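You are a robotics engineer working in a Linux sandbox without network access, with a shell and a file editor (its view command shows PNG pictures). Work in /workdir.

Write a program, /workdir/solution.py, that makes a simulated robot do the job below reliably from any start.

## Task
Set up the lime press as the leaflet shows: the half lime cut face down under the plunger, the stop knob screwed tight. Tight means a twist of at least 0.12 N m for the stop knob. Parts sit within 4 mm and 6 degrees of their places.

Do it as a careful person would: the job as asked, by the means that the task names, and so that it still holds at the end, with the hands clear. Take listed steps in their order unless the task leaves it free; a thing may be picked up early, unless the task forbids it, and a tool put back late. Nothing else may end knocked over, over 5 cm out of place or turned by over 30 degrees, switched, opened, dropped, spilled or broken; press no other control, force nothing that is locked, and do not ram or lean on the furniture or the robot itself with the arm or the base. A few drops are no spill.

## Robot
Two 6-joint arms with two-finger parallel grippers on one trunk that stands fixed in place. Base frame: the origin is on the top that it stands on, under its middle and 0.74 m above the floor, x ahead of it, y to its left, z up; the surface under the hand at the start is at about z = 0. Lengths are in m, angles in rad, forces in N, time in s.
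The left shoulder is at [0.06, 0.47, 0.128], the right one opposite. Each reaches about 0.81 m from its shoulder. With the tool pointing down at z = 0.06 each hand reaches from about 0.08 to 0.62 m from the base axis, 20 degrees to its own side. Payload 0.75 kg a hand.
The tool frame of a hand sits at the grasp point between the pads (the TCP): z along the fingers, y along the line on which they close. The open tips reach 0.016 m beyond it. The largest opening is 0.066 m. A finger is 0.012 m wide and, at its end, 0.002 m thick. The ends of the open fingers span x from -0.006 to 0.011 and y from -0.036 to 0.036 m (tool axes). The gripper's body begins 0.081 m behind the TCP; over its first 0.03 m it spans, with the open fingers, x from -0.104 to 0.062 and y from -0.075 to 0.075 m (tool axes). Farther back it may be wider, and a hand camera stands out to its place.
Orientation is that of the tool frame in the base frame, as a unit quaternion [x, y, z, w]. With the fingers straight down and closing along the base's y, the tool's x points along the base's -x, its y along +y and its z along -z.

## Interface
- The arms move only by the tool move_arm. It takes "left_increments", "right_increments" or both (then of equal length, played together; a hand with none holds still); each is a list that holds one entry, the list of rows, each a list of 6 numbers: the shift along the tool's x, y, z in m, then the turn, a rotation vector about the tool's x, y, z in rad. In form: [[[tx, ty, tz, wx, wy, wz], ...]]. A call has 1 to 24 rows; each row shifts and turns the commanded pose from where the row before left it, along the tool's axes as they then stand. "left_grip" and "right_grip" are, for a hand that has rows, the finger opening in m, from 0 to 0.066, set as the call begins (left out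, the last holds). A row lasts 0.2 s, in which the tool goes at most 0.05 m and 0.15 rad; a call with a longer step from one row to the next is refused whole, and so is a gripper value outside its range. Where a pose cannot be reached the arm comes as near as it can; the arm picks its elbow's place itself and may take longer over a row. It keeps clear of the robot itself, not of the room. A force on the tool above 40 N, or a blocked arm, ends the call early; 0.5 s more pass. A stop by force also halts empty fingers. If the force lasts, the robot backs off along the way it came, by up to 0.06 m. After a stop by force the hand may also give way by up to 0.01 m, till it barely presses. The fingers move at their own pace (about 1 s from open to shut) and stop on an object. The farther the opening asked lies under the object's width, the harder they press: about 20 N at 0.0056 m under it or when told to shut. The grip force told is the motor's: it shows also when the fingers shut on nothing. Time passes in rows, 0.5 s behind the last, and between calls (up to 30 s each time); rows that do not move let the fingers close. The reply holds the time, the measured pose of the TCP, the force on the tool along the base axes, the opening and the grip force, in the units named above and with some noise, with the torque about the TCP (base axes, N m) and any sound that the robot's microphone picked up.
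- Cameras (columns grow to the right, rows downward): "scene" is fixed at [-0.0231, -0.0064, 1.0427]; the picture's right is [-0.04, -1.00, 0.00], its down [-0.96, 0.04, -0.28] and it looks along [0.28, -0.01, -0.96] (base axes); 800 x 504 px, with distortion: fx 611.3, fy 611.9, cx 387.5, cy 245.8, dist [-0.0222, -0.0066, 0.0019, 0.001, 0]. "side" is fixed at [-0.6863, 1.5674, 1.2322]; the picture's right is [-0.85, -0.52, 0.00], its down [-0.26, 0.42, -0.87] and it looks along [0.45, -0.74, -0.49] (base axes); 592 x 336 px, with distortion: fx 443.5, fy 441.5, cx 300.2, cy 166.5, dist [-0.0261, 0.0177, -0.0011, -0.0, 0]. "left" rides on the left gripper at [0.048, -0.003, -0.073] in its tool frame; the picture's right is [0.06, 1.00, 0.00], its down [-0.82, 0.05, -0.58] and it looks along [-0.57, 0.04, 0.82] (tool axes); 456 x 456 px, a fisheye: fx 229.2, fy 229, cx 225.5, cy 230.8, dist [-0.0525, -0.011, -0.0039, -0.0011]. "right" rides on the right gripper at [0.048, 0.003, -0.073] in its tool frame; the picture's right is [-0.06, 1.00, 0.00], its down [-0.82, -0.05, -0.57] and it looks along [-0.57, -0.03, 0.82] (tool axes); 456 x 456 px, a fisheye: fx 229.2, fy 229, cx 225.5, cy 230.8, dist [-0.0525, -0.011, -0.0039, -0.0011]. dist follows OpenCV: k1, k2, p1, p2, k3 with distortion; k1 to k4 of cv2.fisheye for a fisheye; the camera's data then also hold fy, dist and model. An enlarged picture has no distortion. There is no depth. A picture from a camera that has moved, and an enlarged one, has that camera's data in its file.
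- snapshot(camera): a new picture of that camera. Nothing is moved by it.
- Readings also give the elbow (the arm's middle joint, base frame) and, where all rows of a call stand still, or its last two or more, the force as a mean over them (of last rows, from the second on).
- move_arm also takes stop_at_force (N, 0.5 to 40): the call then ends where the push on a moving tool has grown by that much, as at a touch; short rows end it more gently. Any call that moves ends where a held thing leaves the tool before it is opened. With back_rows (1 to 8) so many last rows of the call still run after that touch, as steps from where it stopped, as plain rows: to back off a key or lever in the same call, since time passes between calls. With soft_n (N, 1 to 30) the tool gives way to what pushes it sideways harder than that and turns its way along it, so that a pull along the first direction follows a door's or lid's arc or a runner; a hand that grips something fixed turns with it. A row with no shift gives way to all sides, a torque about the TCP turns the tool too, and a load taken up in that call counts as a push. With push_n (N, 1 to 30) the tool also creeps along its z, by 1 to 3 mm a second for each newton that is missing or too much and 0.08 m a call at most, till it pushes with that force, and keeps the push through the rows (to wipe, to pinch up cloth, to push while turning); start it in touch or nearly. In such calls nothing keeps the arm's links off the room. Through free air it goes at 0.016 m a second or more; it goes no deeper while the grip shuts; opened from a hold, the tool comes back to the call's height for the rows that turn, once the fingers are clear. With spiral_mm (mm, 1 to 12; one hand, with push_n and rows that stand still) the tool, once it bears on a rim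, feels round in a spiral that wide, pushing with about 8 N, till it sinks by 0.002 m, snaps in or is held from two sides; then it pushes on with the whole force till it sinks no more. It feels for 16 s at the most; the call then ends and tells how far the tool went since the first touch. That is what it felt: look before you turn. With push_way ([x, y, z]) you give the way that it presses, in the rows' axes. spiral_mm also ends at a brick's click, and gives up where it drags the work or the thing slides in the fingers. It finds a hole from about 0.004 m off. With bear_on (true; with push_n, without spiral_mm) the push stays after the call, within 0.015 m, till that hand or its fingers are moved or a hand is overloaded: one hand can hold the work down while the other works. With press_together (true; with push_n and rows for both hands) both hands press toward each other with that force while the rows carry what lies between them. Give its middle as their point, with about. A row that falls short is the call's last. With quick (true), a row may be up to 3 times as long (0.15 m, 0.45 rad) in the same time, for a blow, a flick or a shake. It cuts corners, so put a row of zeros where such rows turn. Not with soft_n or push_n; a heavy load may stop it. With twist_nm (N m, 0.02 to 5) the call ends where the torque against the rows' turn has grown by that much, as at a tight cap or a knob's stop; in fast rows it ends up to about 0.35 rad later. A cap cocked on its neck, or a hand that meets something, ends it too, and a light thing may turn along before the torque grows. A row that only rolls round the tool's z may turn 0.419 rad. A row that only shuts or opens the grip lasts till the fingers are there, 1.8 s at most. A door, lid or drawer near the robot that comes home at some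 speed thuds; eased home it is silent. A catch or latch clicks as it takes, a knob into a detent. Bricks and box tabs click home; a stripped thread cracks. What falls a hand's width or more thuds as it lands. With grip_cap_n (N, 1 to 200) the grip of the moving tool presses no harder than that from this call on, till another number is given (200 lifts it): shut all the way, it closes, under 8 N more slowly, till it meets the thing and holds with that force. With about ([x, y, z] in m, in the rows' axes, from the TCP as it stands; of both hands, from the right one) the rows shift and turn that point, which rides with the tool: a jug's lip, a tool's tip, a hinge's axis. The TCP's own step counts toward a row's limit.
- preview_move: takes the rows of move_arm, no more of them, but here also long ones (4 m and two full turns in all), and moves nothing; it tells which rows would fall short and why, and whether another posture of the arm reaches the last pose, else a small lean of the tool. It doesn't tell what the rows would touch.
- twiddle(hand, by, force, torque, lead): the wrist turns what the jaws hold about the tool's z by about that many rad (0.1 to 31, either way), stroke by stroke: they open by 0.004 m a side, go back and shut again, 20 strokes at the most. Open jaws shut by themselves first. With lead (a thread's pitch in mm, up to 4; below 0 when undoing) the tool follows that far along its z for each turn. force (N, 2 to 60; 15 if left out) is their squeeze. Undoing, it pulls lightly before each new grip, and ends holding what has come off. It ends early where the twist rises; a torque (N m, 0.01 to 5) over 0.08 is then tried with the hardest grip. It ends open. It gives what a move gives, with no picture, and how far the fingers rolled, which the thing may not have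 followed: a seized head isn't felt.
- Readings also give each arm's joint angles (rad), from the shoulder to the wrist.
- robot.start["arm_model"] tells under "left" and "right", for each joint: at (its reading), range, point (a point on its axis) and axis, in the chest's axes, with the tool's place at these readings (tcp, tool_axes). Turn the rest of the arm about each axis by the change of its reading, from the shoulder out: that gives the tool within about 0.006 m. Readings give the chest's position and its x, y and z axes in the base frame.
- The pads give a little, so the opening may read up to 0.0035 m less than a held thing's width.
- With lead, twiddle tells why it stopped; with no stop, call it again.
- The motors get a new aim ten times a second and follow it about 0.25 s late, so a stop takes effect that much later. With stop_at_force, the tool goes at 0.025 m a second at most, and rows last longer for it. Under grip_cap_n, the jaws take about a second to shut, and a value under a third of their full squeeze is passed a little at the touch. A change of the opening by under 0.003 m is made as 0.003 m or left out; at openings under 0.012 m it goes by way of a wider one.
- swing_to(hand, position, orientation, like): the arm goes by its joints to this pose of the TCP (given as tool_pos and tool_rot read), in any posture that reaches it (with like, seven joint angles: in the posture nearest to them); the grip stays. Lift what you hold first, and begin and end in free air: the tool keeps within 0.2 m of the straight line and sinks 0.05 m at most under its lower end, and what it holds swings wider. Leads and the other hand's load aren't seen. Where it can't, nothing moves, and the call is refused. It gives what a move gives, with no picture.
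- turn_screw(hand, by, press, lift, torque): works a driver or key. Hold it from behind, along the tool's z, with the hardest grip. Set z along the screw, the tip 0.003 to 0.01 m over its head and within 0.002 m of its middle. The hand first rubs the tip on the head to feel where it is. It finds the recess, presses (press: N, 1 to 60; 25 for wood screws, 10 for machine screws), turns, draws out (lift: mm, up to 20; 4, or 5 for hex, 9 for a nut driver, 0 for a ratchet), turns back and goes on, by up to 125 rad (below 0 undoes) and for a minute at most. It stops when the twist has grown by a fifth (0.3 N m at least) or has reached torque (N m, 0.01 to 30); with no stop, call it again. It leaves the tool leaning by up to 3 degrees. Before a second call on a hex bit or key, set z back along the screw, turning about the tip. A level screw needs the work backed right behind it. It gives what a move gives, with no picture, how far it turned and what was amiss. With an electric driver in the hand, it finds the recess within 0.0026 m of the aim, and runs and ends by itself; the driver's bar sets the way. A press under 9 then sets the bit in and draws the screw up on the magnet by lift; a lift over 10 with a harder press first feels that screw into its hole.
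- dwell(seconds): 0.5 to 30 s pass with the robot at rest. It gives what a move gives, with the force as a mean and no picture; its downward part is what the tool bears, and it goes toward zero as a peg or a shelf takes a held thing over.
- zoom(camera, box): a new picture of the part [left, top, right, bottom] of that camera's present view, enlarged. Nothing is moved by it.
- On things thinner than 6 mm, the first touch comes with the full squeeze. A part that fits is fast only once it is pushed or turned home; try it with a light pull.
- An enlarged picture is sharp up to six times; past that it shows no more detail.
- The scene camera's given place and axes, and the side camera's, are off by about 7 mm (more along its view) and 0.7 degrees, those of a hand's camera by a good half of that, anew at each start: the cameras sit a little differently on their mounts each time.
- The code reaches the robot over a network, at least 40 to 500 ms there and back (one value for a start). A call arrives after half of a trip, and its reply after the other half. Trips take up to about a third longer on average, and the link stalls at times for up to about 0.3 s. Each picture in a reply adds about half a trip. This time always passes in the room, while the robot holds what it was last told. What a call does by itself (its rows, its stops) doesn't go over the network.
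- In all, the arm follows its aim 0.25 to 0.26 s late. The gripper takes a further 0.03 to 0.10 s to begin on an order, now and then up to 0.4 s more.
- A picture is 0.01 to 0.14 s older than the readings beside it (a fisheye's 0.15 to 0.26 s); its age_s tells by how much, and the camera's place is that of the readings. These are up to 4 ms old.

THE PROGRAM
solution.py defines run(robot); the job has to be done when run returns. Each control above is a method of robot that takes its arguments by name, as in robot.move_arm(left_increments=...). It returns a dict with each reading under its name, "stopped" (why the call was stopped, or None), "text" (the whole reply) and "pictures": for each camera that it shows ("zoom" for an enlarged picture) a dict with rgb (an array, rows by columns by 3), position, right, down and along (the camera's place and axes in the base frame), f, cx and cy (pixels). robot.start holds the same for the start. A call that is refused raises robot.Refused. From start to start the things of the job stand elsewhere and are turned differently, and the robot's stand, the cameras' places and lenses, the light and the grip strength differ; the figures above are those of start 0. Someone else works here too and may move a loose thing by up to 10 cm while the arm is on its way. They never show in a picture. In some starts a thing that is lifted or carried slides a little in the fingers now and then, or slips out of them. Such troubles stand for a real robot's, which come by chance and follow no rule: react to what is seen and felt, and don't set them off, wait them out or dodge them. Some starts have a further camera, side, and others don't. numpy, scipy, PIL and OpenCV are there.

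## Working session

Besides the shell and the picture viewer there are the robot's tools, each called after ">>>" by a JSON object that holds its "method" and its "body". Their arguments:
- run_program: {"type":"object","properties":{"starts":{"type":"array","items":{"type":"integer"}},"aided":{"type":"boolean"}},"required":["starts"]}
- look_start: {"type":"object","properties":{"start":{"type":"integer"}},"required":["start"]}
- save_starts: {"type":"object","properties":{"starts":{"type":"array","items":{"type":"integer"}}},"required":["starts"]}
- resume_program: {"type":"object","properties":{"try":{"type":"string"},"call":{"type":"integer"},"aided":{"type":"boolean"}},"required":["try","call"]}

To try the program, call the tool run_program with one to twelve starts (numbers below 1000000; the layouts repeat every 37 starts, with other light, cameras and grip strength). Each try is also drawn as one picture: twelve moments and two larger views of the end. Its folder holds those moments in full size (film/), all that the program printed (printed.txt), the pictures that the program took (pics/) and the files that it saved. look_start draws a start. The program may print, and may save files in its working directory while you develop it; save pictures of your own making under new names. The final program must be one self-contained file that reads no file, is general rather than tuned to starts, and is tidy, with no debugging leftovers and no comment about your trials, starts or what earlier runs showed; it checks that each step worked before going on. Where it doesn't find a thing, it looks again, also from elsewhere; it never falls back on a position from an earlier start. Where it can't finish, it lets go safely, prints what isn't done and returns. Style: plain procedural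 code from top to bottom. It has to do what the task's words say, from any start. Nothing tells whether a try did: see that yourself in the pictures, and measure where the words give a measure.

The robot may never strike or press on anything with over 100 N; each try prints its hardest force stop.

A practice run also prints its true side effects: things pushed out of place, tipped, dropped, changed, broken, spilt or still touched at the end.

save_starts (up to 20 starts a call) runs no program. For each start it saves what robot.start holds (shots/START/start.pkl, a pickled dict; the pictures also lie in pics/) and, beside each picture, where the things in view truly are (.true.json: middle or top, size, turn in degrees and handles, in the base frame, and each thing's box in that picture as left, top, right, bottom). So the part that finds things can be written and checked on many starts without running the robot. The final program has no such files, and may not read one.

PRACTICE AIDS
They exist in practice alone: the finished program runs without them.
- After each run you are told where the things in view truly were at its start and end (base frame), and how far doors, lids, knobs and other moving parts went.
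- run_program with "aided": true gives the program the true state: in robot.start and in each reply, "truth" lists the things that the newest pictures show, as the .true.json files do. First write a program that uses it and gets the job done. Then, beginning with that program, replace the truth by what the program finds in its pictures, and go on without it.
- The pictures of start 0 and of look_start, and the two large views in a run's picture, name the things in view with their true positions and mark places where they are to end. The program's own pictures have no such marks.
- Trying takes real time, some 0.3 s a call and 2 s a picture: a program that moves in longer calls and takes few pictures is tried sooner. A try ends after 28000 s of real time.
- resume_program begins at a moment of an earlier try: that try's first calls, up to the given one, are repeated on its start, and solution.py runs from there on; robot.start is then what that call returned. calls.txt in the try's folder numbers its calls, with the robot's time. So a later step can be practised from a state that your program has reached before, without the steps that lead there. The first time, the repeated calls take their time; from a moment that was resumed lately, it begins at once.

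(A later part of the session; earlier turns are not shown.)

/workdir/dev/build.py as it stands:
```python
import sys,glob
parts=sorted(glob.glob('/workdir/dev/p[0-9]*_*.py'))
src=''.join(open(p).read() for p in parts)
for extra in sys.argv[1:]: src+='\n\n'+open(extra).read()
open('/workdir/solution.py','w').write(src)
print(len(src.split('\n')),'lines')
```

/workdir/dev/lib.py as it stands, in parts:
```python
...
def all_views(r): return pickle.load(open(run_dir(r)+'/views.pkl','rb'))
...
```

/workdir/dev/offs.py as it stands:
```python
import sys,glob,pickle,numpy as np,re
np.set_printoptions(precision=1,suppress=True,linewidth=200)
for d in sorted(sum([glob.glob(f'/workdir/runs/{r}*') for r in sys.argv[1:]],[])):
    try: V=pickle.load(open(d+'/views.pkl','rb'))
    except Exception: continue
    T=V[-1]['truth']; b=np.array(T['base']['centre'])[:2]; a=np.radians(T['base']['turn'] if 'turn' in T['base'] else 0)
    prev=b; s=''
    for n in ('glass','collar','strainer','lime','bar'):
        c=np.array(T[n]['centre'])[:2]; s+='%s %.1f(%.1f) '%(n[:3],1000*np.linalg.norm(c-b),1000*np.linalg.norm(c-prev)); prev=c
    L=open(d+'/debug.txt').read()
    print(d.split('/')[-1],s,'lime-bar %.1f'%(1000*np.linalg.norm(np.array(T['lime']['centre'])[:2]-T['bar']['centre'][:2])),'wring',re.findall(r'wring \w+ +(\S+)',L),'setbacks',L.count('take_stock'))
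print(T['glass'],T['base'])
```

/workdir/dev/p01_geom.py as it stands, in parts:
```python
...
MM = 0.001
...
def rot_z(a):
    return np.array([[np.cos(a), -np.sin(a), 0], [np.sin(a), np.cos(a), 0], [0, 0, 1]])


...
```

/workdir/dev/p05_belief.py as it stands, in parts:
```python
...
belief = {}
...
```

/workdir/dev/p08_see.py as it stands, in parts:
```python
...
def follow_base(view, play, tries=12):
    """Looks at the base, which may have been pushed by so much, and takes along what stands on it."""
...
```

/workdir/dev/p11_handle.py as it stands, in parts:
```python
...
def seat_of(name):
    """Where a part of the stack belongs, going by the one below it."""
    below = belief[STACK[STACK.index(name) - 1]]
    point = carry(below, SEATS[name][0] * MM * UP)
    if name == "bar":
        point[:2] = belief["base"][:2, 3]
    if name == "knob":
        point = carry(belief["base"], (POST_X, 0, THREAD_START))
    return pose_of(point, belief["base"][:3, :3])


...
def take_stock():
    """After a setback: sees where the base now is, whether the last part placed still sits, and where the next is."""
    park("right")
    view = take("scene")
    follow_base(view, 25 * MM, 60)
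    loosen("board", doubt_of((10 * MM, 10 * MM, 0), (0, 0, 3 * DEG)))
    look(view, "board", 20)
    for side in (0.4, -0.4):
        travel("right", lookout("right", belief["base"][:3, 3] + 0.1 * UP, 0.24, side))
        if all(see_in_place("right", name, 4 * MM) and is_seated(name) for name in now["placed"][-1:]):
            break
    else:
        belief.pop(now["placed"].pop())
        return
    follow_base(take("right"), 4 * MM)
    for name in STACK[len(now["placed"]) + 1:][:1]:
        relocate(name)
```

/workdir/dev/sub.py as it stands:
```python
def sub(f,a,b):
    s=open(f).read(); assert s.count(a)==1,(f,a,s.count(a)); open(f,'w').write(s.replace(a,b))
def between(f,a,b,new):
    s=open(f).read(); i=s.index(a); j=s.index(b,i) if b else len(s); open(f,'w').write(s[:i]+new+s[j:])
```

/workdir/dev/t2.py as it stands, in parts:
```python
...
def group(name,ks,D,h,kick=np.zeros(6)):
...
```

```bash
cd /workdir/dev && python3 - <<'E'
from sub import *
sub('p11_handle.py','''    """Where a part of the stack belongs, going by the one below it."""''','''    """Where a part of the stack belongs: on the one below it, and toward the press's axis so that no drift adds up."""''')
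sub('p11_handle.py','''    if name == "bar":
        point[:2] = belief["base"][:2, 3]
''','''    point[:2] += (1 if name == "bar" else 0.55) * (belief["base"][:2, 3] - point[:2])
''')
sub('p11_handle.py','''    follow_base(view, 25 * MM, 60)
''','''    if not follow_base(view, 25 * MM, 60):
        follow_base(view, 40 * MM, 200)
''')
E
python3 build.py x_debug.py
```

```text
1818 lines
```

>>> {"method": "run_program", "body": {"starts": [63,64,65,66,68,69,70,71,72,73,74,77], "aided": true}}

```text
start 63: the program ran to its end; ended at 987 s after 499 calls; force stops 0; side effects: none; picture: runs/036_start63/film.png
truly, at the start (base frame, m): lime press base middle [0.215, -0.071, 0.092], turned -73.0 degrees; juice glass middle [0.458, -0.4, 0.03], turned 68.0 degrees; drip collar middle [0.395, -0.177, 0.011], turned -22.0 degrees; pip strainer middle [0.199, -0.525, 0.009], turned -140.0 degrees; half lime middle [0.138, -0.25, 0.013], turned 78.0 degrees; plunger bar middle [0.377, -0.372, 0.042], turned -87.0 degrees; stop knob middle [0.322, -0.386, 0.024], turned -53.0 degrees; press board middle [0.292, -0.356, 0.005], turned -87.0 degrees
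truly, at the end (base frame, m): lime press base middle [0.215, -0.071, 0.092], turned -73.0 degrees; juice glass middle [0.215, -0.071, 0.048], turned -47.0 degrees; drip collar middle [0.216, -0.07, 0.082], turned -17.0 degrees; pip strainer middle [0.216, -0.071, 0.095], turned 21.0 degrees; half lime middle [0.215, -0.07, 0.112], turned 147.0 degrees; plunger bar middle [0.215, -0.07, 0.157], turned -73.0 degrees; stop knob middle [0.234, -0.133, 0.186], turned -39.0 degrees; press board middle [0.292, -0.356, 0.005], turned -87.0 degrees

start 64: the program ran to its end; ended at 1113 s after 529 calls; force stops 0; side effects: none; picture: runs/036_start64/film.png
truly, at the start (base frame, m): lime press base middle [0.159, 0.075, 0.092], turned -55.0 degrees; juice glass middle [0.149, -0.186, 0.04], turned -16.0 degrees; drip collar middle [0.156, -0.367, 0.011], turned 81.0 degrees; pip strainer middle [0.268, -0.303, 0.019], turned 34.0 degrees; half lime middle [0.336, -0.02, 0.013], turned -86.0 degrees; plunger bar middle [0.3, -0.098, 0.042], turned -180.0 degrees; stop knob middle [0.221, -0.166, 0.024], turned -36.0 degrees; lime press leaflet middle [0.488, 0.158, 0.133], turned -86.0 degrees; press board middle [0.234, -0.197, 0.005], turned -90.0 degrees
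truly, at the end (base frame, m): lime press base middle [0.159, 0.076, 0.092], turned -54.0 degrees; juice glass middle [0.159, 0.077, 0.048], turned 49.0 degrees; drip collar middle [0.16, 0.076, 0.082], turned -147.0 degrees; pip strainer middle [0.16, 0.077, 0.095], turned -177.0 degrees; half lime middle [0.16, 0.076, 0.112], turned -28.0 degrees; plunger bar middle [0.16, 0.076, 0.157], turned -54.0 degrees; stop knob middle [0.197, 0.024, 0.186], turned -50.0 degrees; lime press leaflet middle [0.488, 0.158, 0.133], turned -86.0 degrees; press board middle [0.234, -0.197, 0.005], turned -90.0 degrees

start 65: the program ran to its end; ended at 991 s after 467 calls; force stops 0; side effects: none; picture: runs/036_start65/film.png
truly, at the start (base frame, m): lime press base middle [0.277, 0.001, 0.092], turned 80.0 degrees; juice glass middle [0.349, -0.449, 0.036], turned 20.0 degrees; drip collar middle [0.214, -0.285, 0.017], turned 8.0 degrees; pip strainer middle [0.232, -0.426, 0.019], turned -13.0 degrees; half lime middle [0.493, -0.237, 0.013], turned 88.0 degrees; plunger bar middle [0.38, -0.25, 0.042], turned -142.0 degrees; stop knob middle [0.347, -0.345, 0.024], turned 90.0 degrees; press board middle [0.335, -0.3, 0.005], turned -90.0 degrees
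truly, at the end (base frame, m): lime press base middle [0.278, 0.003, 0.092], turned 82.0 degrees; juice glass middle [0.277, 0.003, 0.048], turned 110.0 degrees; drip collar middle [0.277, 0.003, 0.082], turned 180.0 degrees; pip strainer middle [0.277, 0.002, 0.095], turned 171.0 degrees; half lime middle [0.277, 0.002, 0.112], turned 154.0 degrees; plunger bar middle [0.279, 0.003, 0.157], turned -98.0 degrees; stop knob middle [0.287, 0.067, 0.186], turned 56.0 degrees; press board middle [0.335, -0.3, 0.005], turned -90.0 degrees

start 66: the program ran to its end; ended at 1118 s after 521 calls; force stops 0; side effects: none; picture: runs/036_start66/film.png
truly, at the start (base frame, m): lime press base middle [0.236, 0.094, 0.092], turned 117.0 degrees; juice glass middle [0.184, -0.113, 0.037], turned 139.0 degrees; drip collar middle [0.229, -0.374, 0.011], turned -168.0 degrees; pip strainer middle [0.406, 0.0, 0.009], turned 104.0 degrees; half lime middle [0.507, -0.184, 0.013], turned -121.0 degrees; plunger bar middle [0.402, -0.18, 0.042], turned -84.0 degrees; stop knob middle [0.32, -0.183, 0.024], turned 148.0 degrees; press board middle [0.316, -0.168, 0.005], turned -84.0 degrees; lime press leaflet middle [0.574, 0.128, 0.133], turned -91.0 degrees
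truly, at the end (base frame, m): lime press base middle [0.235, 0.094, 0.092], turned 118.0 degrees; juice glass middle [0.235, 0.094, 0.048], turned 13.0 degrees; drip collar middle [0.235, 0.093, 0.082], turned -57.0 degrees; pip strainer middle [0.235, 0.093, 0.095], turned 144.0 degrees; half lime middle [0.234, 0.093, 0.112], turned 153.0 degrees; plunger bar middle [0.236, 0.094, 0.157], turned -62.0 degrees; stop knob middle [0.205, 0.151, 0.186], turned 106.0 degrees

start 68: the program ran to its end; ended at 71 s after 31 calls; force stops 0; side effects: none; picture: runs/036_start68/film.png
truly, at the start (base frame, m): lime press base middle [0.197, 0.036, 0.092], turned 49.0 degrees; juice glass middle [0.133, -0.242, 0.035], turned -3.0 degrees; drip collar middle [0.257, -0.317, 0.021], turned 65.0 degrees; pip strainer middle [0.177, -0.145, 0.019], turned -135.0 degrees; half lime middle [0.234, -0.429, 0.013], turned -70.0 degrees; plunger bar middle [0.363, -0.159, 0.042], turned 81.0 degrees; stop knob middle [0.268, -0.224, 0.024], turned -148.0 degrees; press board middle [0.266, -0.237, 0.005], turned -83.0 degrees; lime press leaflet middle [0.536, 0.112, 0.133], turned -87.0 degrees
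truly, at the end (base frame, m): lime press base middle [0.197, 0.036, 0.092], turned 49.0 degrees; juice glass middle [0.133, -0.242, 0.035], turned -3.0 degrees; drip collar middle [0.257, -0.317, 0.021], turned 65.0 degrees; pip strainer middle [0.177, -0.145, 0.019], turned -135.0 degrees; half lime middle [0.234, -0.429, 0.013], turned -70.0 degrees; plunger bar middle [0.363, -0.159, 0.042], turned 81.0 degrees; stop knob middle [0.268, -0.224, 0.024], turned -148.0 degrees; press board middle [0.266, -0.237, 0.005], turned -83.0 degrees
Not done: the hand's camera could not make out the base

start 69: the program ran to its end; ended at 1092 s after 507 calls; force stops 0; side effects: none; picture: runs/036_start69/film.png
truly, at the start (base frame, m): lime press base middle [0.247, 0.012, 0.092], turned 31.0 degrees; juice glass middle [0.254, -0.148, 0.036], turned 176.0 degrees; drip collar middle [0.433, -0.099, 0.011], turned 28.0 degrees; pip strainer middle [0.341, -0.428, 0.017], turned 146.0 degrees; half lime middle [0.176, -0.15, 0.013], turned -134.0 degrees; plunger bar middle [0.482, -0.287, 0.038], turned 138.0 degrees; stop knob middle [0.37, -0.319, 0.024], turned -144.0 degrees; press board middle [0.342, -0.29, 0.005], turned -88.0 degrees; lime press leaflet middle [0.595, 0.026, 0.133], turned -90.0 degrees
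truly, at the end (base frame, m): lime press base middle [0.247, 0.013, 0.092], turned 31.0 degrees; juice glass middle [0.247, 0.013, 0.048], turned 172.0 degrees; drip collar middle [0.247, 0.014, 0.082], turned 162.0 degrees; pip strainer middle [0.247, 0.014, 0.095], turned -129.0 degrees; half lime middle [0.246, 0.015, 0.112], turned -112.0 degrees; plunger bar middle [0.246, 0.013, 0.157], turned 31.0 degrees; stop knob middle [0.302, 0.047, 0.186], turned -64.0 degrees; press board middle [0.343, -0.29, 0.005], turned -88.0 degrees

start 70: the program ran to its end; ended at 891 s after 449 calls; force stops 0; side effects: none; picture: runs/036_start70/film.png
truly, at the start (base frame, m): lime press base middle [0.193, 0.031, 0.092], turned -135.0 degrees; juice glass middle [0.138, -0.148, 0.03], turned 72.0 degrees; drip collar middle [0.175, -0.275, 0.016], turned -59.0 degrees; pip strainer middle [0.297, -0.386, 0.019], turned -163.0 degrees; half lime middle [0.346, -0.058, 0.013], turned -57.0 degrees; plunger bar middle [0.434, -0.289, 0.04], turned -24.0 degrees; stop knob middle [0.272, -0.251, 0.024], turned 36.0 degrees; lime press leaflet middle [0.55, 0.104, 0.133], turned -90.0 degrees; press board middle [0.304, -0.269, 0.005], turned -87.0 degrees
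truly, at the end (base frame, m): lime press base middle [0.191, 0.031, 0.092], turned -133.0 degrees; juice glass middle [0.191, 0.03, 0.048], turned 35.0 degrees; drip collar middle [0.19, 0.031, 0.082], turned -101.0 degrees; pip strainer middle [0.19, 0.031, 0.095], turned 163.0 degrees; half lime middle [0.19, 0.031, 0.112], turned -58.0 degrees; plunger bar middle [0.19, 0.031, 0.157], turned -133.0 degrees; stop knob middle [0.146, -0.017, 0.186], turned 89.0 degrees; press board middle [0.304, -0.269, 0.005], turned -87.0 degrees

start 71: the program ran to its end; ended at 1112 s after 527 calls; force stops 0; side effects: none; picture: runs/036_start71/film.png
truly, at the start (base frame, m): lime press base middle [0.291, 0.093, 0.092], turned -86.0 degrees; juice glass middle [0.187, -0.113, 0.04], turned -76.0 degrees; drip collar middle [0.394, -0.083, 0.021], turned -158.0 degrees; pip strainer middle [0.263, -0.386, 0.009], turned 163.0 degrees; half lime middle [0.181, -0.015, 0.013], turned -14.0 degrees; plunger bar middle [0.444, -0.214, 0.04], turned -2.0 degrees; stop knob middle [0.322, -0.201, 0.024], turned 135.0 degrees; press board middle [0.31, -0.205, 0.005], turned -80.0 degrees; lime press leaflet middle [0.595, 0.166, 0.133], turned -96.0 degrees
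truly, at the end (base frame, m): lime press base middle [0.271, 0.086, 0.092], turned -101.0 degrees; juice glass middle [0.27, 0.086, 0.048], turned -109.0 degrees; drip collar middle [0.269, 0.087, 0.082], turned -175.0 degrees; pip strainer middle [0.268, 0.088, 0.095], turned -122.0 degrees; half lime middle [0.269, 0.087, 0.112], turned -52.0 degrees; plunger bar middle [0.272, 0.087, 0.157], turned 79.0 degrees; stop knob middle [0.259, 0.023, 0.186], turned 93.0 degrees; press board middle [0.31, -0.205, 0.005], turned -80.0 degrees

start 72: the program ran to its end; ended at 1105 s after 467 calls; force stops 0; side effects: none; picture: runs/036_start72/film.png
truly, at the start (base frame, m): lime press base middle [0.291, 0.084, 0.092], turned -92.0 degrees; juice glass middle [0.181, -0.158, 0.03], turned -65.0 degrees; drip collar middle [0.397, -0.111, 0.021], turned 60.0 degrees; pip strainer middle [0.168, -0.06, 0.009], turned 97.0 degrees; half lime middle [0.24, -0.33, 0.018], turned 152.0 degrees; plunger bar middle [0.485, -0.248, 0.038], turned 5.0 degrees; stop knob middle [0.358, -0.202, 0.024], turned -112.0 degrees; press board middle [0.344, -0.184, 0.005], turned -93.0 degrees; lime press leaflet middle [0.585, 0.142, 0.133], turned -90.0 degrees
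truly, at the end (base frame, m): lime press base middle [0.28, 0.081, 0.092], turned -99.0 degrees; juice glass middle [0.28, 0.081, 0.048], turned 149.0 degrees; drip collar middle [0.281, 0.08, 0.082], turned 69.0 degrees; pip strainer middle [0.281, 0.079, 0.095], turned 46.0 degrees; half lime middle [0.281, 0.077, 0.112], turned -127.0 degrees; plunger bar middle [0.28, 0.082, 0.157], turned 81.0 degrees; stop knob middle [0.269, 0.017, 0.186], turned -127.0 degrees

start 73: the program ran to its end; ended at 1310 s after 615 calls; force stops 0; side effects: none; picture: runs/036_start73/film.png
truly, at the start (base frame, m): lime press base middle [0.265, 0.083, 0.092], turned 40.0 degrees; juice glass middle [0.292, -0.283, 0.04], turned -96.0 degrees; drip collar middle [0.209, -0.176, 0.011], turned -10.0 degrees; pip strainer middle [0.222, -0.363, 0.009], turned 0.0 degrees; half lime middle [0.262, -0.07, 0.023], turned -177.0 degrees; plunger bar middle [0.486, -0.198, 0.038], turned 59.0 degrees; stop knob middle [0.363, -0.209, 0.024], turned -29.0 degrees; press board middle [0.35, -0.191, 0.005], turned -91.0 degrees; lime press leaflet middle [0.584, 0.169, 0.133], turned -93.0 degrees
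truly, at the end (base frame, m): lime press base middle [0.265, 0.083, 0.092], turned 40.0 degrees; juice glass middle [0.265, 0.084, 0.048], turned -84.0 degrees; drip collar middle [0.266, 0.086, 0.082], turned 120.0 degrees; pip strainer middle [0.267, 0.086, 0.095], turned -60.0 degrees; half lime middle [0.267, 0.086, 0.112], turned -154.0 degrees; plunger bar middle [0.265, 0.083, 0.157], turned 40.0 degrees; stop knob middle [0.315, 0.125, 0.186], turned 48.0 degrees

start 74: the program ran to its end; ended at 1050 s after 517 calls; force stops 0; side effects: none; picture: runs/036_start74/film.png
truly, at the start (base frame, m): lime press base middle [0.293, 0.068, 0.092], turned -179.0 degrees; juice glass middle [0.244, -0.386, 0.03], turned 170.0 degrees; drip collar middle [0.202, -0.191, 0.012], turned 78.0 degrees; pip strainer middle [0.439, -0.089, 0.019], turned 27.0 degrees; half lime middle [0.314, -0.122, 0.023], turned 68.0 degrees; plunger bar middle [0.506, -0.23, 0.037], turned -37.0 degrees; stop knob middle [0.347, -0.209, 0.024], turned 38.0 degrees; press board middle [0.334, -0.208, 0.005], turned -91.0 degrees; lime press leaflet middle [0.607, 0.156, 0.133], turned -90.0 degrees
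truly, at the end (base frame, m): lime press base middle [0.293, 0.068, 0.092], turned -179.0 degrees; juice glass middle [0.293, 0.068, 0.048], turned -19.0 degrees; drip collar middle [0.293, 0.069, 0.082], turned 171.0 degrees; pip strainer middle [0.292, 0.07, 0.095], turned 134.0 degrees; half lime middle [0.29, 0.069, 0.112], turned 168.0 degrees; plunger bar middle [0.294, 0.067, 0.157], turned 1.0 degrees; stop knob middle [0.228, 0.066, 0.186], turned 33.0 degrees; press board middle [0.334, -0.208, 0.005], turned -91.0 degrees

start 77: the program ran to its end; ended at 888 s after 468 calls; force stops 0; side effects: none; picture: runs/036_start77/film.png
truly, at the start (base frame, m): lime press base middle [0.33, 0.038, 0.092], turned -33.0 degrees; juice glass middle [0.19, -0.107, 0.03], turned 7.0 degrees; drip collar middle [0.328, -0.358, 0.021], turned 114.0 degrees; pip strainer middle [0.234, -0.428, 0.009], turned 19.0 degrees; half lime middle [0.191, -0.26, 0.013], turned -178.0 degrees; plunger bar middle [0.403, -0.172, 0.042], turned 180.0 degrees; stop knob middle [0.374, -0.275, 0.024], turned 54.0 degrees; press board middle [0.345, -0.271, 0.005], turned -92.0 degrees
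truly, at the end (base frame, m): lime press base middle [0.329, 0.022, 0.092], turned -44.0 degrees; juice glass middle [0.329, 0.022, 0.048], turned -126.0 degrees; drip collar middle [0.329, 0.023, 0.082], turned -157.0 degrees; pip strainer middle [0.329, 0.023, 0.095], turned -102.0 degrees; half lime middle [0.329, 0.023, 0.112], turned 104.0 degrees; plunger bar middle [0.328, 0.021, 0.157], turned 136.0 degrees; stop knob middle [0.376, -0.023, 0.188], turned 160.0 degrees; press board middle [0.345, -0.271, 0.005], turned -92.0 degrees
```

```bash
cd /workdir/dev && python3 offs.py 036 | head -12; ./L 036_start68 0 80 . | cut -c1-150; grep -E " twist | wring |STOPPED|grip_knob|screwing_plan" /workdir/runs/036_start77/debug.txt | sed -e 's/  */ /g' | cut -c1-100 | tail -42
```

```text
036_start63 gla 0.0(0.0) col 1.4(1.4) str 1.0(1.0) lim 0.0(1.0) bar 1.0(1.0)  lime-bar 1.0 wring ['0.153'] setbacks 0
036_start64 gla 1.0(1.0) col 1.0(1.4) str 1.4(1.0) lim 1.0(1.0) bar 1.4(1.0)  lime-bar 1.0 wring ['0.198'] setbacks 2
036_start65 gla 1.0(1.0) col 1.0(0.0) str 1.4(1.0) lim 1.4(0.0) bar 1.0(2.2)  lime-bar 2.2 wring ['0.200'] setbacks 0
036_start66 gla 0.0(0.0) col 1.0(1.0) str 1.0(0.0) lim 1.4(1.0) bar 0.0(1.4)  lime-bar 1.4 wring ['0.170'] setbacks 1
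036_start68 gla 285.3(285.3) col 358.1(144.9) str 182.1(189.7) lim 466.5(289.7) bar 256.1(299.2)  lime-bar 299.2 wring [] setbacks 0
036_start69 gla 0.0(0.0) col 1.0(1.0) str 1.0(1.4) lim 2.2(1.4) bar 1.0(2.0)  lime-bar 2.0 wring ['0.191'] setbacks 1
036_start70 gla 1.0(1.0) col 1.0(1.4) str 1.0(0.0) lim 1.0(0.0) bar 1.4(1.0)  lime-bar 1.0 wring ['0.219'] setbacks 0
036_start71 gla 1.0(1.0) col 2.2(1.4) str 3.2(1.0) lim 2.2(1.0) bar 1.0(2.0)  lime-bar 2.0 wring ['0.205'] setbacks 1
036_start72 gla 0.0(0.0) col 1.4(1.4) str 2.2(1.0) lim 4.1(2.0) bar 1.0(5.1)  lime-bar 5.1 wring ['0.211'] setbacks 0
036_start73 gla 2.0(2.0) col 3.2(1.4) str 3.6(1.0) lim 3.6(0.0) bar 0.0(3.6)  lime-bar 3.6 wring ['0.193'] setbacks 4
036_start74 gla 0.0(0.0) col 1.0(1.0) str 2.2(1.4) lim 3.2(2.2) bar 1.4(4.5)  lime-bar 4.5 wring ['0.199'] setbacks 1
036_start77 gla 1.0(1.0) col 2.0(1.0) str 2.2(1.0) lim 2.0(1.0) bar 1.0(2.2)  lime-bar 2.2 wring ['0.112', '0.202'] setbacks 0
 2.0 c1 glide left True miss [1.2 -0.4 -3.1] [0.1 0.7 -0.1] at [394. 469.8 293.1] F [-7.8, 0.7, -5.7] 
 4.0 c2 glide left True miss [2.8 1.5 -2.6] [-0. 0.2 0.2] at [297.2 428.5 382.6] F [1.2, -0.1, -4.9] 
 4.9 c3 anchor left 
 6.0 c4 glide True miss [1.3 0.4 -3.2] [-0.4 0.6 -0.1] at [300.6 -337.8 345.6] F [-4.5, -2.8, -6.8] 
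 8.6 c5 glide True miss [-0.1 0.8 0.4] [0.1 -0.2 0.3] at [300.1 -430.8 379.6] F [2.3, 0.5, 0.6] 
 9.4 c6 anchor 
 9.4 #0 c7 fit scene board share 0.82 n 129 step [5.1 -0.1 -2.3] [-0. 0.2 1.1] | vs truth [1.1 0.9 -2.3] tilt 0.2/0.0
 9.4 #1 c8 fit scene base share 0.82 n 603 step [1.2 0.7 -3.9] [0.1 0.1 0.8] | vs truth [4.3 2.5 -4.4] tilt 0.1/0.0
 9.4 #2 c9 fit scene lime share 0.91 n 115 step [3. -5.1 3.8] [-0.9 -1.5 0. ] | vs truth [2.6 -1.9 3.3] tilt 1.8/0.0
 9.4 #3 c10 fit scene collar share 0.81 n 664 step [-4.9 2.2 5. ] [-0.2 -0.5 0. ] | vs truth [2. -0.7 5. ] tilt 0.6/0.0
 9.4 #4 c11 fit scene bar share 0.83 n 514 step [-4.1 1.2 6.7] [-0.1 0.5 0.5] | vs truth [1.2 0.3 5. ] tilt 0.5/0.0
 9.4 #5 c12 fit scene knob share 0.93 n 75 step [-5. 1.4 -1. ] [-2. -0.8 0. ] | vs truth [4.8 -0.1 -1. ] tilt 2.2/0.0
 9.4 #6 c13 fit scene strainer share 0.48 n 437 step [-5. -7.8 -9.5] [-0.5 5.8 0. ] | vs truth [-37.1 -102.7 -16.4] tilt 5.8/0.0
 9.4 #7 c14 fit scene glass share 0.85 n 409 step [5.3 -0.3 7.1] [1.7 -14.5 0. ] | vs truth [2.8 0.9 2.8] tilt 14.6/15.0
 24.1 c15 travel True miss [-0.6 -1.5 0.4] [-0. -0.1 -0.1] at [235.9 -279. 270.5] F [0.7, 0.6, 4.1] 
 24.1 #8 c17 fit strainer share 0.63 n 209 step [2.3 -10. 50. ] [4.1 32.4 0.5] | vs truth [426.1 2.4 38.6] tilt 32.6/0.0
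 24.1 c17 find True (11s)
 29.7 c18 travel True miss [0.1 -0. 0.9] [0.1 -0.1 -0. ] at [174.1 -72.8 288.9] F [-1.4, -5.3, -3.0] 
 29.7 #9 c19 fit board share 0.70 n 38 step [-9. -31.9 7. ] [-1.8 -0.8 -4.8] | vs truth [-3.6 -29.9 7. ] tilt 2.0/0.0
 29.7 #10 c19 fit base share 0.49 n 346 step [-7.4 -32.6 -1.4] [-1.6 1.6 -4. ] | vs truth [0.2 -27. -1.9] tilt 2.3/0.0
 39.0 c21 travel True miss [-0.7 1.7 1.9] [0.9 0.2 0.3] at [324.6 -82.2 250.3] F [-8.3, -6.8, -6.6] 
 39.0 #11 c22 fit board share 0.70 n 50 step [1.2 -19.2 -5.7] [-4.4 -0.7 -4.2] | vs truth [6.6 -17. -5.7] tilt 4.4/0.0
 39.0 #12 c22 fit board share 0.74 n 49 step [0.4 1.1 -1.2] [-0. 0.1 -0.6] | vs truth [8.5 0.5 -1.2] tilt 0.1/0.0
 39.0 #13 c22 fit base share 0.29 n 362 step [2.6 -0.2 7.4] [1.1 0.3 -0. ] | vs truth [12.2 -0.7 6.9] tilt 1.1/0.0
 53.5 c25 travel True miss [1.5 -0.3 2. ] [0.3 -0.5 -0.1] at [83.8 -83.5 250.1] F [-1.2, 8.5, 3.9] 
 53.5 #14 c26 fit board share 0.31 n 61 step [-0.4 -1.4 -0.4] [0. 0.2 -0.3] | vs truth [8.2 -1.9 -0.4] tilt 0.2/0.0
 53.5 #15 c26 fit base share 0.36 n 344 step [-2.7 -19.2 -12.6] [-1.5 2.6 -1.5] | vs truth [10.5 -15.6 -13.3] tilt 3.0/0.0
 64.1 c28 travel True miss [-0.6 2.5 -0. ] [0.3 0.5 0. ] at [237.8 -76.4 289.9] F [-4.3, -7.7, -6.1] 
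 64.1 #16 c29 fit board share 0.51 n 47 step [2.7 -8.5 3.5] [0.3 0.6 0.6] | vs truth [11.3 -8.9 3.5] tilt 0.7/0.0
 64.1 #17 c29 fit base share 0.29 n 329 step [-19.8 1.1 -2.1] [0.3 -0.2 2.7] | vs truth [-11.1 1.9 -2.6] tilt 0.4/0.0
 70.9 c30 travel True miss [1.1 -0.3 -0.6] [-0.1 -0.4 -0.4] at [148.4 -63. 290.5] F [1.8, 10.6, 5.1] 
 70.9 #18 c31 fit board share 0.27 n 50 step [3.6 0.9 2.6] [-0.2 -0.6 0.4] | vs truth [12.2 0.5 2.6] tilt 0.6/0.0
 70.9 #19 c31 fit base share 0.38 n 312 step [-7.7 3.7 -3.5] [0.1 -0.5 1. ] | vs truth [0.5 4.8 -4. ] tilt 0.5/0.0
 70.9 c31 calibrate False offsets [-0.4 -0. 1.3 3. 2.3 -4.3] (9s)
 526.6 c238 twist right 0.071 q5 0.07 lag 0.003 tool [377. -2.5 198.6] 
 537.6 c242 twist right 0.073 q5 1.37 lag -0.001 tool [376.6 -3.3 196. ] 
 546.8 c246 twist right 0.084 q5 2.60 lag 0.005 tool [377.5 -4.1 194.9] 
 569.5 c256 grip_knob right True bottom 175.5 base [323.7 34.8] -34.7 
 582.7 c261 twist right 0.037 q5 -1.24 lag 0.004 tool [374. -4.1 201.5] 
 595.7 c265 twist right 0.140 q5 0.06 lag 0.007 tool [376. -8.1 198. ] 
 605.9 c274 twist right 0.130 q5 0.10 lag -0.005 tool [375.8 -8.1 197.7] 
 611.1 c280 twist right 0.115 q5 0.13 lag 0.005 tool [375.8 -8.1 197.5] 
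 616.2 c286 twist right 0.150 q5 0.17 lag 0.005 tool [375.8 -8.1 197.4] 
 621.4 c292 twist right 0.169 q5 0.21 lag 0.009 tool [375.9 -8.2 197.1] 
 626.5 c298 twist right 0.160 q5 0.25 lag 0.005 tool [375.9 -8.2 196.9] 
 631.5 c304 twist right 0.178 q5 0.29 lag 0.007 tool [375.9 -8.2 196.8] 
 636.5 c310 twist right 0.154 q5 0.33 lag 0.005 tool [375.5 -8.8 196.8] 
 641.4 c316 twist right 0.180 q5 0.37 lag 0.010 tool [375.8 -8.4 196.6] 
 646.4 c322 twist right 0.182 q5 0.41 lag 0.010 tool [375.9 -8.5 196.4] 
 650.1 c327 twist right 0.155 q5 0.41 lag 0.006 tool [375.9 -8.5 196.4] 
 650.1 c327 wring right 0.112 q5 0.41 lag 0.006 tool [375.9 -8.5 196.4] 
 669.3 c337 grip_knob right True bottom 175.2 base [323.5 32.2] -36.6 
 682.1 c342 twist right 0.050 q5 -1.23 lag -0.004 tool [372.5 -8.9 202.4] 
 693.9 c346 twist right 0.093 q5 0.07 lag -0.003 tool [373.7 -13.3 198.4] 
 701.4 c350 twist right 0.062 q5 1.37 lag -0.005 tool [374.1 -13.5 199.2] 
 710.2 c354 twist right 0.091 q5 2.61 lag -0.006 tool [373.7 -13.9 198.1] 
 732.6 c364 grip_knob right True bottom 174.6 base [323.1 29.4] -38.4 
 745.5 c369 twist right 0.091 q5 -1.22 lag -0.004 tool [371.3 -13.5 201.3] 
 756.1 c373 twist right 0.090 q5 0.08 lag -0.009 tool [372.3 -16.7 199.8] 
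 764.0 c377 twist right 0.024 q5 1.39 lag -0.013 tool [372.6 -17.6 200.3] 
 776.9 c381 twist right 0.089 q5 2.60 lag -0.004 tool [372. -18.2 197.9] 
 799.7 c391 grip_knob right True bottom 174.3 base [322.8 27.1] -40.1 
 812.5 c396 twist right -0.000 q5 -1.22 lag -0.016 tool [368. -19.3 200.6] 
 812.5 STOPPED move_arm stopped in row 17 (right hand): the torque grew by the amount asked; the com
 821.0 c400 twist right -0.046 q5 -0.31 lag 0.002 tool [369.7 -20.9 198. ] 
 831.0 c409 twist right 0.143 q5 -0.30 lag 0.023 tool [369.6 -21. 197.8] 
 836.2 c415 twist right 0.232 q5 -0.27 lag 0.034 tool [369.6 -21. 197.8] 
 841.4 c421 twist right 0.174 q5 -0.22 lag 0.025 tool [369.7 -21.1 197.7] 
 846.6 c427 twist right 0.218 q5 -0.18 lag 0.027 tool [369.8 -21.1 197.6] 
 851.7 c433 twist right 0.251 q5 -0.15 lag 0.032 tool [369.8 -21.1 197.5] 
 856.9 c439 twist right 0.229 q5 -0.11 lag 0.031 tool [369.9 -21.2 197.4] 
 862.2 c445 twist right 0.230 q5 -0.07 lag 0.033 tool [369.9 -21.3 197.4] 
 867.4 c451 twist right 0.201 q5 -0.02 lag 0.028 tool [370.1 -21.3 197.2] 
 872.5 c457 twist right 0.275 q5 0.01 lag 0.038 tool [370.1 -21.4 197.1] 
 876.3 c462 twist right 0.251 q5 0.01 lag 0.035 tool [370.1 -21.4 197.1] 
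 876.3 c462 wring right 0.202 q5 0.01 lag 0.035 tool [370.1 -21.4 197.1] 
```

```bash
cd /workdir/dev && cat > wr.py <<'E'
import sys,glob,re
for d in sorted(sum([glob.glob(f'/workdir/runs/{r}*') for r in sys.argv[1:]],[])):
    L=open(d+'/debug.txt').read().split('\n')
    g=[i for i,l in enumerate(L) if 'grip_knob' in l]
    if not g: continue
    plan=[l for l in L if 'screwing_plan' in l][-1].split()[-2:]
    seq=[(float(m.group(2)),float(m.group(1))) for l in L[g[-1]:] for m in [re.search(r' twist \w+ +(\S+) q5 (\S+)',l)] if m]
    st=[i for i,l in enumerate(L) if i>g[-1] and 'STOPPED' in l]
    n0=sum(' twist ' in l for l in L[g[-1]:st[-1]]) if st else 0
    idle=[float(m.group(1)) for l in L[:g[-1]] for m in [re.search(r' twist \w+ +(\S+) q5',l)] if m]
    import numpy as np
    print(d[-7:],plan[0][0],plan[1],'n%d'%len(g),'z',re.search(r'bottom (\S+)',L[g[-1]]).group(1),'idle %.0f+-%.0f'%(100*np.median(idle),100*np.std(idle)),'S' if st else '-','q %.2f:'%seq[n0][0],' '.join('%.0f/%.0f'%(100*(q-seq[n0][0]),100*t) for q,t in seq[n0+1:]))
E
python3 wr.py 031 035 036; cat yk.py | head -40
```

```text
_start1 l 0 n8 z 173.0 idle 3+-2 S q -0.92: 1/10 5/12 9/18 12/20 16/21 20/25 20/24
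start11 r 0 n8 z 173.0 idle 4+-2 S q -0.96: 1/11 4/17 8/18 12/21 15/23 19/23 23/27 24/21
_start2 l 4 n8 z 172.5 idle 4+-1 S q -0.50: 1/20 4/19 8/23 12/27 12/25
start30 l 0 n8 z 172.8 idle 5+-2 S q -1.49: 1/17 4/18 8/17 13/22 16/25 20/24 24/26 24/23
_start5 l 0 n8 z 172.8 idle 5+-1 S q -0.89: 1/18 4/20 8/22 12/27 12/24
_start9 l 0 n8 z 172.7 idle 4+-1 S q -2.33: 2/13 5/15 9/16 13/20 16/22 20/24 24/25 25/24
start50 r 0 n8 z 173.2 idle 4+-2 S q -1.11: 2/14 6/17 9/23 13/23 16/26 17/24
start51 r 0 n8 z 172.7 idle 4+-2 S q -0.67: 1/14 4/20 8/19 11/23 16/24 19/24 23/25 23/23
start52 l 0 n8 z 172.5 idle 4+-1 S q -1.81: 1/16 5/17 9/19 12/22 16/22 20/24 20/23
start54 r 0 n8 z 172.9 idle 4+-1 S q -1.15: 2/9 6/14 9/15 13/16 17/18 20/22 24/23 28/26 28/25
start55 l 0 n8 z 173.2 idle 4+-1 S q -1.32: 3/14 7/12 11/16 16/15 19/16 23/19 26/18 30/25 30/19
start56 l 0 n8 z 172.6 idle 4+-1 S q -1.31: 1/15 5/14 8/18 12/19 16/22 20/24 24/25 24/20
start57 l 0 n8 z 173.0 idle 4+-1 S q -1.52: 1/12 5/12 9/14 13/16 17/18 21/17 25/20 28/24 32/25 32/22
start58 l 0 n8 z 172.9 idle 4+-2 S q -0.61: 1/13 5/16 9/16 12/20 16/20 20/22 24/21 28/24 31/35 31/34
start59 r 12 n8 z 172.5 idle 7+-3 S q -0.95: 2/15 5/20 9/20 13/22 17/27 17/20
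start60 l 0 n8 z 172.0 idle 4+-2 S q -0.81: 1/15 4/18 8/20 12/23 16/24 19/26 20/24
start61 l 0 n8 z 172.4 idle 4+-2 - q -1.29: 6/13 10/16 14/17 18/19 22/20 25/23 29/24 33/24 33/21
start62 r 0 n8 z 173.0 idle 4+-1 S q -0.54: 1/12 4/18 8/18 13/20 16/22 20/24 24/26 24/22
start63 r 0 n8 z 172.6 idle 5+-2 S q -1.55: 2/11 6/12 9/14 13/18 17/21 21/18 25/14 29/19 33/20 33/20
start64 l 0 n8 z 173.1 idle 4+-2 S q -1.32: 2/16 6/17 9/20 13/23 17/22 21/23 25/26 25/22
start65 l 0 n8 z 172.8 idle 4+-1 S q -1.08: 1/14 5/17 9/18 13/23 16/23 20/25 20/23
start66 l 0 n8 z 172.8 idle 4+-1 S q -1.39: 1/10 5/12 9/16 13/16 16/19 21/19 24/21 28/22 32/22 32/19
start69 l 0 n8 z 171.7 idle 5+-1 S q -1.06: 1/14 5/15 10/17 13/22 17/21 21/22 25/20 28/25 28/22
start70 r 0 n8 z 173.0 idle 4+-2 S q -0.78: 1/13 5/12 8/17 13/17 16/19 19/24 23/27 23/24
start71 l 0 n8 z 173.6 idle 5+-2 S q -0.30: 1/10 5/14 9/21 12/24 16/22 20/24 24/24 28/26 28/24
start72 l 0 n8 z 173.4 idle 4+-2 S q -0.64: 1/12 5/16 8/20 12/23 16/26 16/25
start73 l 0 n8 z 172.5 idle 4+-1 S q -1.33: 1/12 6/11 9/18 13/14 17/16 21/18 25/20 28/25 28/22
start74 l 0 n8 z 172.4 idle 5+-2 - q -1.32: 5/14 9/19 12/16 17/19 21/20 24/21 28/22 32/24 35/23 36/26
start77 r 16 n6 z 174.3 idle 9+-5 S q -0.31: 1/14 4/23 9/17 13/22 16/25 20/23 24/23 29/20 32/28 32/25
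def rep(tag,hand="right"):
    r=now["reading"]; take(hand); k=DBG["truth"]["knob"]; b=DBG["truth"]["base"]
    say("REP",tag,"knob",k["centre"],k["yaw"],k["tilt"],"base",b["centre"][:2],b["yaw"],"tool",true_tool(hand)[:3,3]/MM,"q5 %.2f lag %.3f w %.1f"%(joints(hand)[5],arms[hand]["command"][5]-joints(hand)[5],opening(hand)/MM),"F",r[hand+"_force"],"T",r[hand+"_ft_torque"][2],(r["stopped"] or "")[:30])
def roll(hand,to,step=0.13,**o):
    c=arms[hand]["command"]; p=c.copy(); p[5]=to
    return send(hand,list(np.linspace(c,p,int(abs(to-c[5])/step)+2)[1:]),**o)
def see_knob(hand):
    view=take(hand); look(view,"base")
    believe("knob",pose_of(carry(belief["base"],[65.2*MM,0,belief["knob"][2,3]]),belief["base"][:3,:3]),doubt_of((1.5*MM,1.5*MM,2*MM),0.3*DEG))
    tie("knob", np.diag([1, 1, 1, 0, 0, 0]) @ np.eye(len(spread))[block("base")])
    look(close_up(view,carry(belief["knob"],14*MM*UP),0.035),"knob",12)
    p=carry(inverse(true_tool(hand)),carry(belief["knob"],20*MM*UP))/MM
    say("KNOB in tool",p,"post in tool",carry(inverse(true_tool(hand))@belief["base"],[65.2*MM,0,belief["knob"][2,3]+0.02])/MM,"bottom",belief["knob"][2,3]/MM,"tool axis",true_tool(hand)[:3,2]/DEG, "q5 %.2f"%joints(hand)[5])
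```

```bash
cd /workdir/dev && cat > tl.py <<'E'
from lib import *
import sys
for r in sys.argv[1:]:
    V=all_views(r); last=None; print(r)
    for k,v in enumerate(V):
        T=v['truth']
        if T['lime']['centre'][2]<0.1: continue
        b=np.array(T['base']['centre'][:2]); R=rot_z(-np.radians(T['base']['yaw']))[:2,:2]
        s=' '.join('%s %s'%(n[:3],np.round(R@(np.array(T[n]['centre'][:2])-b)/MM).astype(int)) for n in ('glass','collar','strainer','lime','bar') if T[n]['centre'][2]>0.044 and np.linalg.norm(np.array(T[n]['centre'][:2])-b)<0.02)+' limez %.0f barz %.0f'%(T['lime']['centre'][2]/MM,T['bar']['centre'][2]/MM)
        if s!=last: print(' %.0f #%d'%(v['reading']['time'],k),s,'base',b,T['base']['yaw'])
        last=s
E
python3 tl.py 036_start72 036_start74 | cut -c1-150; grep grip_knob /workdir/runs/036_start71/debug.txt
```

```text
036_start72
 350 #83 gla [0 0] col [0 1] str [0 2] lim [1 1] limez 123 barz 38 base [0.3 0.1] -92.0
 350 #87 gla [0 0] col [0 1] str [0 2] lim [1 1] limez 124 barz 38 base [0.3 0.1] -92.0
 360 #95 gla [0 0] col [1 1] str [2 2] lim [4 2] limez 113 barz 38 base [0.3 0.1] -92.0
 392 #103 gla [0 0] col [1 1] str [2 2] lim [4 2] limez 113 barz 69 base [0.3 0.1] -92.0
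 405 #104 gla [0 0] col [1 1] str [2 2] lim [4 2] bar [2 2] limez 113 barz 231 base [0.3 0.1] -92.0
 411 #108 gla [0 0] col [1 1] str [2 2] lim [4 2] bar [2 1] limez 113 barz 222 base [0.3 0.1] -92.0
 424 #112 gla [0 0] col [1 1] str [2 2] lim [4 2] bar [-1  0] limez 112 barz 157 base [0.3 0.1] -92.0
 631 #150 gla [0 1] col [1 1] str [2 2] lim [4 2] bar [-1  0] limez 112 barz 157 base [0.3 0.1] -92.0
 696 #152 gla [0 1] col [1 1] str [2 2] lim [3 2] bar [-1  0] limez 112 barz 157 base [0.3 0.1] -93.0
 762 #154 gla [0 1] col [1 1] str [2 2] lim [4 2] bar [-1  1] limez 112 barz 157 base [0.3 0.1] -96.0
 827 #156 gla [1 0] col [2 1] str [3 1] lim [4 2] bar [-1  0] limez 112 barz 157 base [0.3 0.1] -98.0
 895 #158 gla [0 0] col [1 1] str [2 1] lim [4 2] bar [-1  0] limez 112 barz 157 base [0.3 0.1] -99.0
036_start74
 330 #83 gla [-1  0] col [-1 -1] str [-1 -2] lim [-2  0] limez 130 barz 37 base [0.3 0.1] -179.0
 336 #89 gla [-1  0] col [-1 -1] str [-1 -2] lim [-2 -1] limez 123 barz 37 base [0.3 0.1] -179.0
 342 #95 gla [0 0] col [ 0 -1] str [ 1 -2] lim [ 3 -1] limez 113 barz 37 base [0.3 0.1] -179.0
 369 #103 gla [0 0] col [ 0 -1] str [ 1 -2] lim [ 3 -1] limez 113 barz 71 base [0.3 0.1] -179.0
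 377 #104 gla [0 0] col [ 0 -1] str [ 1 -2] lim [ 3 -1] bar [ 3 -2] limez 113 barz 231 base [0.3 0.1] -179.0
 383 #108 gla [0 0] col [ 0 -1] str [ 1 -2] lim [ 3 -1] bar [0 0] limez 113 barz 222 base [0.3 0.1] -179.0
 396 #112 gla [0 0] col [ 0 -1] str [ 1 -2] lim [ 3 -1] bar [-1  1] limez 112 barz 157 base [0.3 0.1] -179.0
 851 #171 gla [0 0] col [ 1 -1] str [ 1 -2] lim [ 3 -1] bar [-1  1] limez 112 barz 157 base [0.3 0.1] -179.0
 906 #173 gla [0 0] col [ 0 -1] str [ 1 -2] lim [ 3 -1] bar [-1  1] limez 112 barz 157 base [0.3 0.1] -179.0
 610.6 c268 grip_knob left True bottom 177.8 base [293.9  96.2] -85.9 
 668.7 c295 grip_knob left True bottom 177.3 base [291.9  95.6] -87.1 
 729.4 c322 grip_knob left True bottom 176.3 base [287.1  94.1] -90.1 
 787.1 c349 grip_knob left True bottom 175.7 base [284.6  93.4] -92.0 
 847.5 c376 grip_knob left True bottom 175.1 base [282.7  92.8] -93.3 
 911.7 c403 grip_knob left True bottom 174.8 base [279.   91.9] -95.4 
 970.3 c430 grip_knob left True bottom 174.0 base [278.7  91.9] -96.2 
1026.6 c457 grip_knob left True bottom 173.6 base [276.5  91.1] -97.6 
```

```bash
cd /workdir/dev && ./L 036_start72 350 361 "glide|lower|set_fingers|fit right lime|is_seated|look_at_held" | tail -9; ./L 036_start74 336 343 "glide|lower|set_fingers|fit right lime|is_seated|look_at_held" | tail -8; grep -E " twist |settle left|glide left" /workdir/runs/036_start71/debug.txt | awk '$1>660 && $1<790' | sed -e 's/  */ /g' | cut -c1-130
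```

```text
 350.0 #93 c137 fit lime share 0.79 n 97 step [-0.5 0.3 0.5] [-0. -0. 0.] | vs truth [7.6 -0.8 -0.1] tilt 0.9/2.0
 350.0 c137 look_at_held True tip in part [0. -2.9 6.3] tilt 44.9 roll 0.0 
 355.4 c138 glide True miss [-0. 1.7 -0.9] [-0.2 0. 0.2] at [291.9 81.4 122.4] F [2.3, 17.2, -0.8] 
 355.4 c138 lower True miss [-0. 1.7 -6.4] at [291.9 81.4 122.4] 
 357.1 c139 set_fingers 54.0 -> 53.9 F 0.1 
 359.7 c140 glide True miss [-0.2 0.7 -3.5] [-0.3 -0. 0.1] at [292. 80.1 161.9] F [-2.0, -16.2, -2.6] 
 359.7 #96 c141 fit lime share 0.82 n 67 step [0.5 -3.6 2.1] [-0.2 -0.6 0. ] | vs truth [7. -0.9 0.6] tilt 0.6/0.0
 359.7 c141 is_seated lime True miss [0.6 -3.5 1.9] tilt 0.6 
 359.7 c141 is_seated bar False miss [191.2 -333.5 -120.3] tilt 4.6 
 338.4 c144 glide True miss [1.9 -0.8 -0.4] [-0.1 -0.1 -0.2] at [292.5 62.5 122. ] F [1.0, 1.0, 2.8] 
 338.4 c144 lower True miss [1.9 -0.8 -4.9] at [292.5 62.5 122. ] 
 339.9 c145 set_fingers 54.0 -> 53.8 F 0.0 
 342.3 c146 glide True miss [1. -0.5 1.4] [-0. -0. -0.2] at [291.3 63.3 155.7] F [0.4, 1.7, -4.9] 
 342.3 #96 c147 fit lime share 0.87 n 68 step [-3.6 0.3 1.6] [1. 0.7 0. ] | vs truth [1. -1.5 0.1] tilt 1.2/0.0
 342.3 c147 is_seated lime True miss [-3.5 0.4 1.5] tilt 1.2 
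 342.3 c147 is_seated bar False miss [212.7 -297.5 -121. ] tilt 4.4 
 665.0 c293 settle left False miss [ 2.7 -0.4 -0.5] [0.1 0.1 0.4] at [292. 31. 203.8] F [8.1, -14.8, 4.6] 
 670.5 c296 glide left True miss [ 0. -0.1 -7.8] [1.3 0.7 0. ] at [294.9 34.2 204. ] F [8.4, -14.7, 7.4] 
 681.1 c300 twist left 0.095 q5 -1.25 lag 0.005 tool [290.8 29.6 203.6] 
 688.9 c304 twist left 0.047 q5 0.06 lag -0.006 tool [286.5 26.2 204. ] 
 696.8 c308 twist left 0.030 q5 1.36 lag -0.006 tool [284.2 27.7 203.7] 
 706.0 c312 twist left 0.020 q5 2.61 lag -0.006 tool [284.4 28.8 203.4] 
 725.7 c320 settle left True miss [ 0.4 -1.1 -1.7] [0.5 0.3 0. ] at [285.1 29.9 204.1] F [7.8, -14.7, 4.8] 
 731.2 c323 glide left True miss [ 0.1 -0.1 -7.9] [0.9 0.5 0. ] at [285.7 30.5 204. ] F [6.0, -12.8, 5.6] 
 740.6 c327 twist left 0.050 q5 -1.24 lag -0.004 tool [285.6 28.8 203.9] 
 748.5 c331 twist left 0.050 q5 0.06 lag -0.005 tool [282. 27.3 205. ] 
 756.3 c335 twist left 0.057 q5 1.36 lag -0.008 tool [279.6 26.9 204.1] 
 763.9 c339 twist left 0.044 q5 2.61 lag -0.006 tool [279.8 28.6 204.2] 
 783.4 c347 settle left False miss [ 2.3 0.6 -2.6] [0.6 0.1 0.3] at [278.9 27.6 204.3] F [7.6, -13.8, 4.8] 
 788.9 c350 glide left True miss [ 0.1 -0.2 -7.8] [ 1. 0.5 -0.1] at [280.9 28.5 204. ] F [8.4, -15.2, 7.1] 
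```

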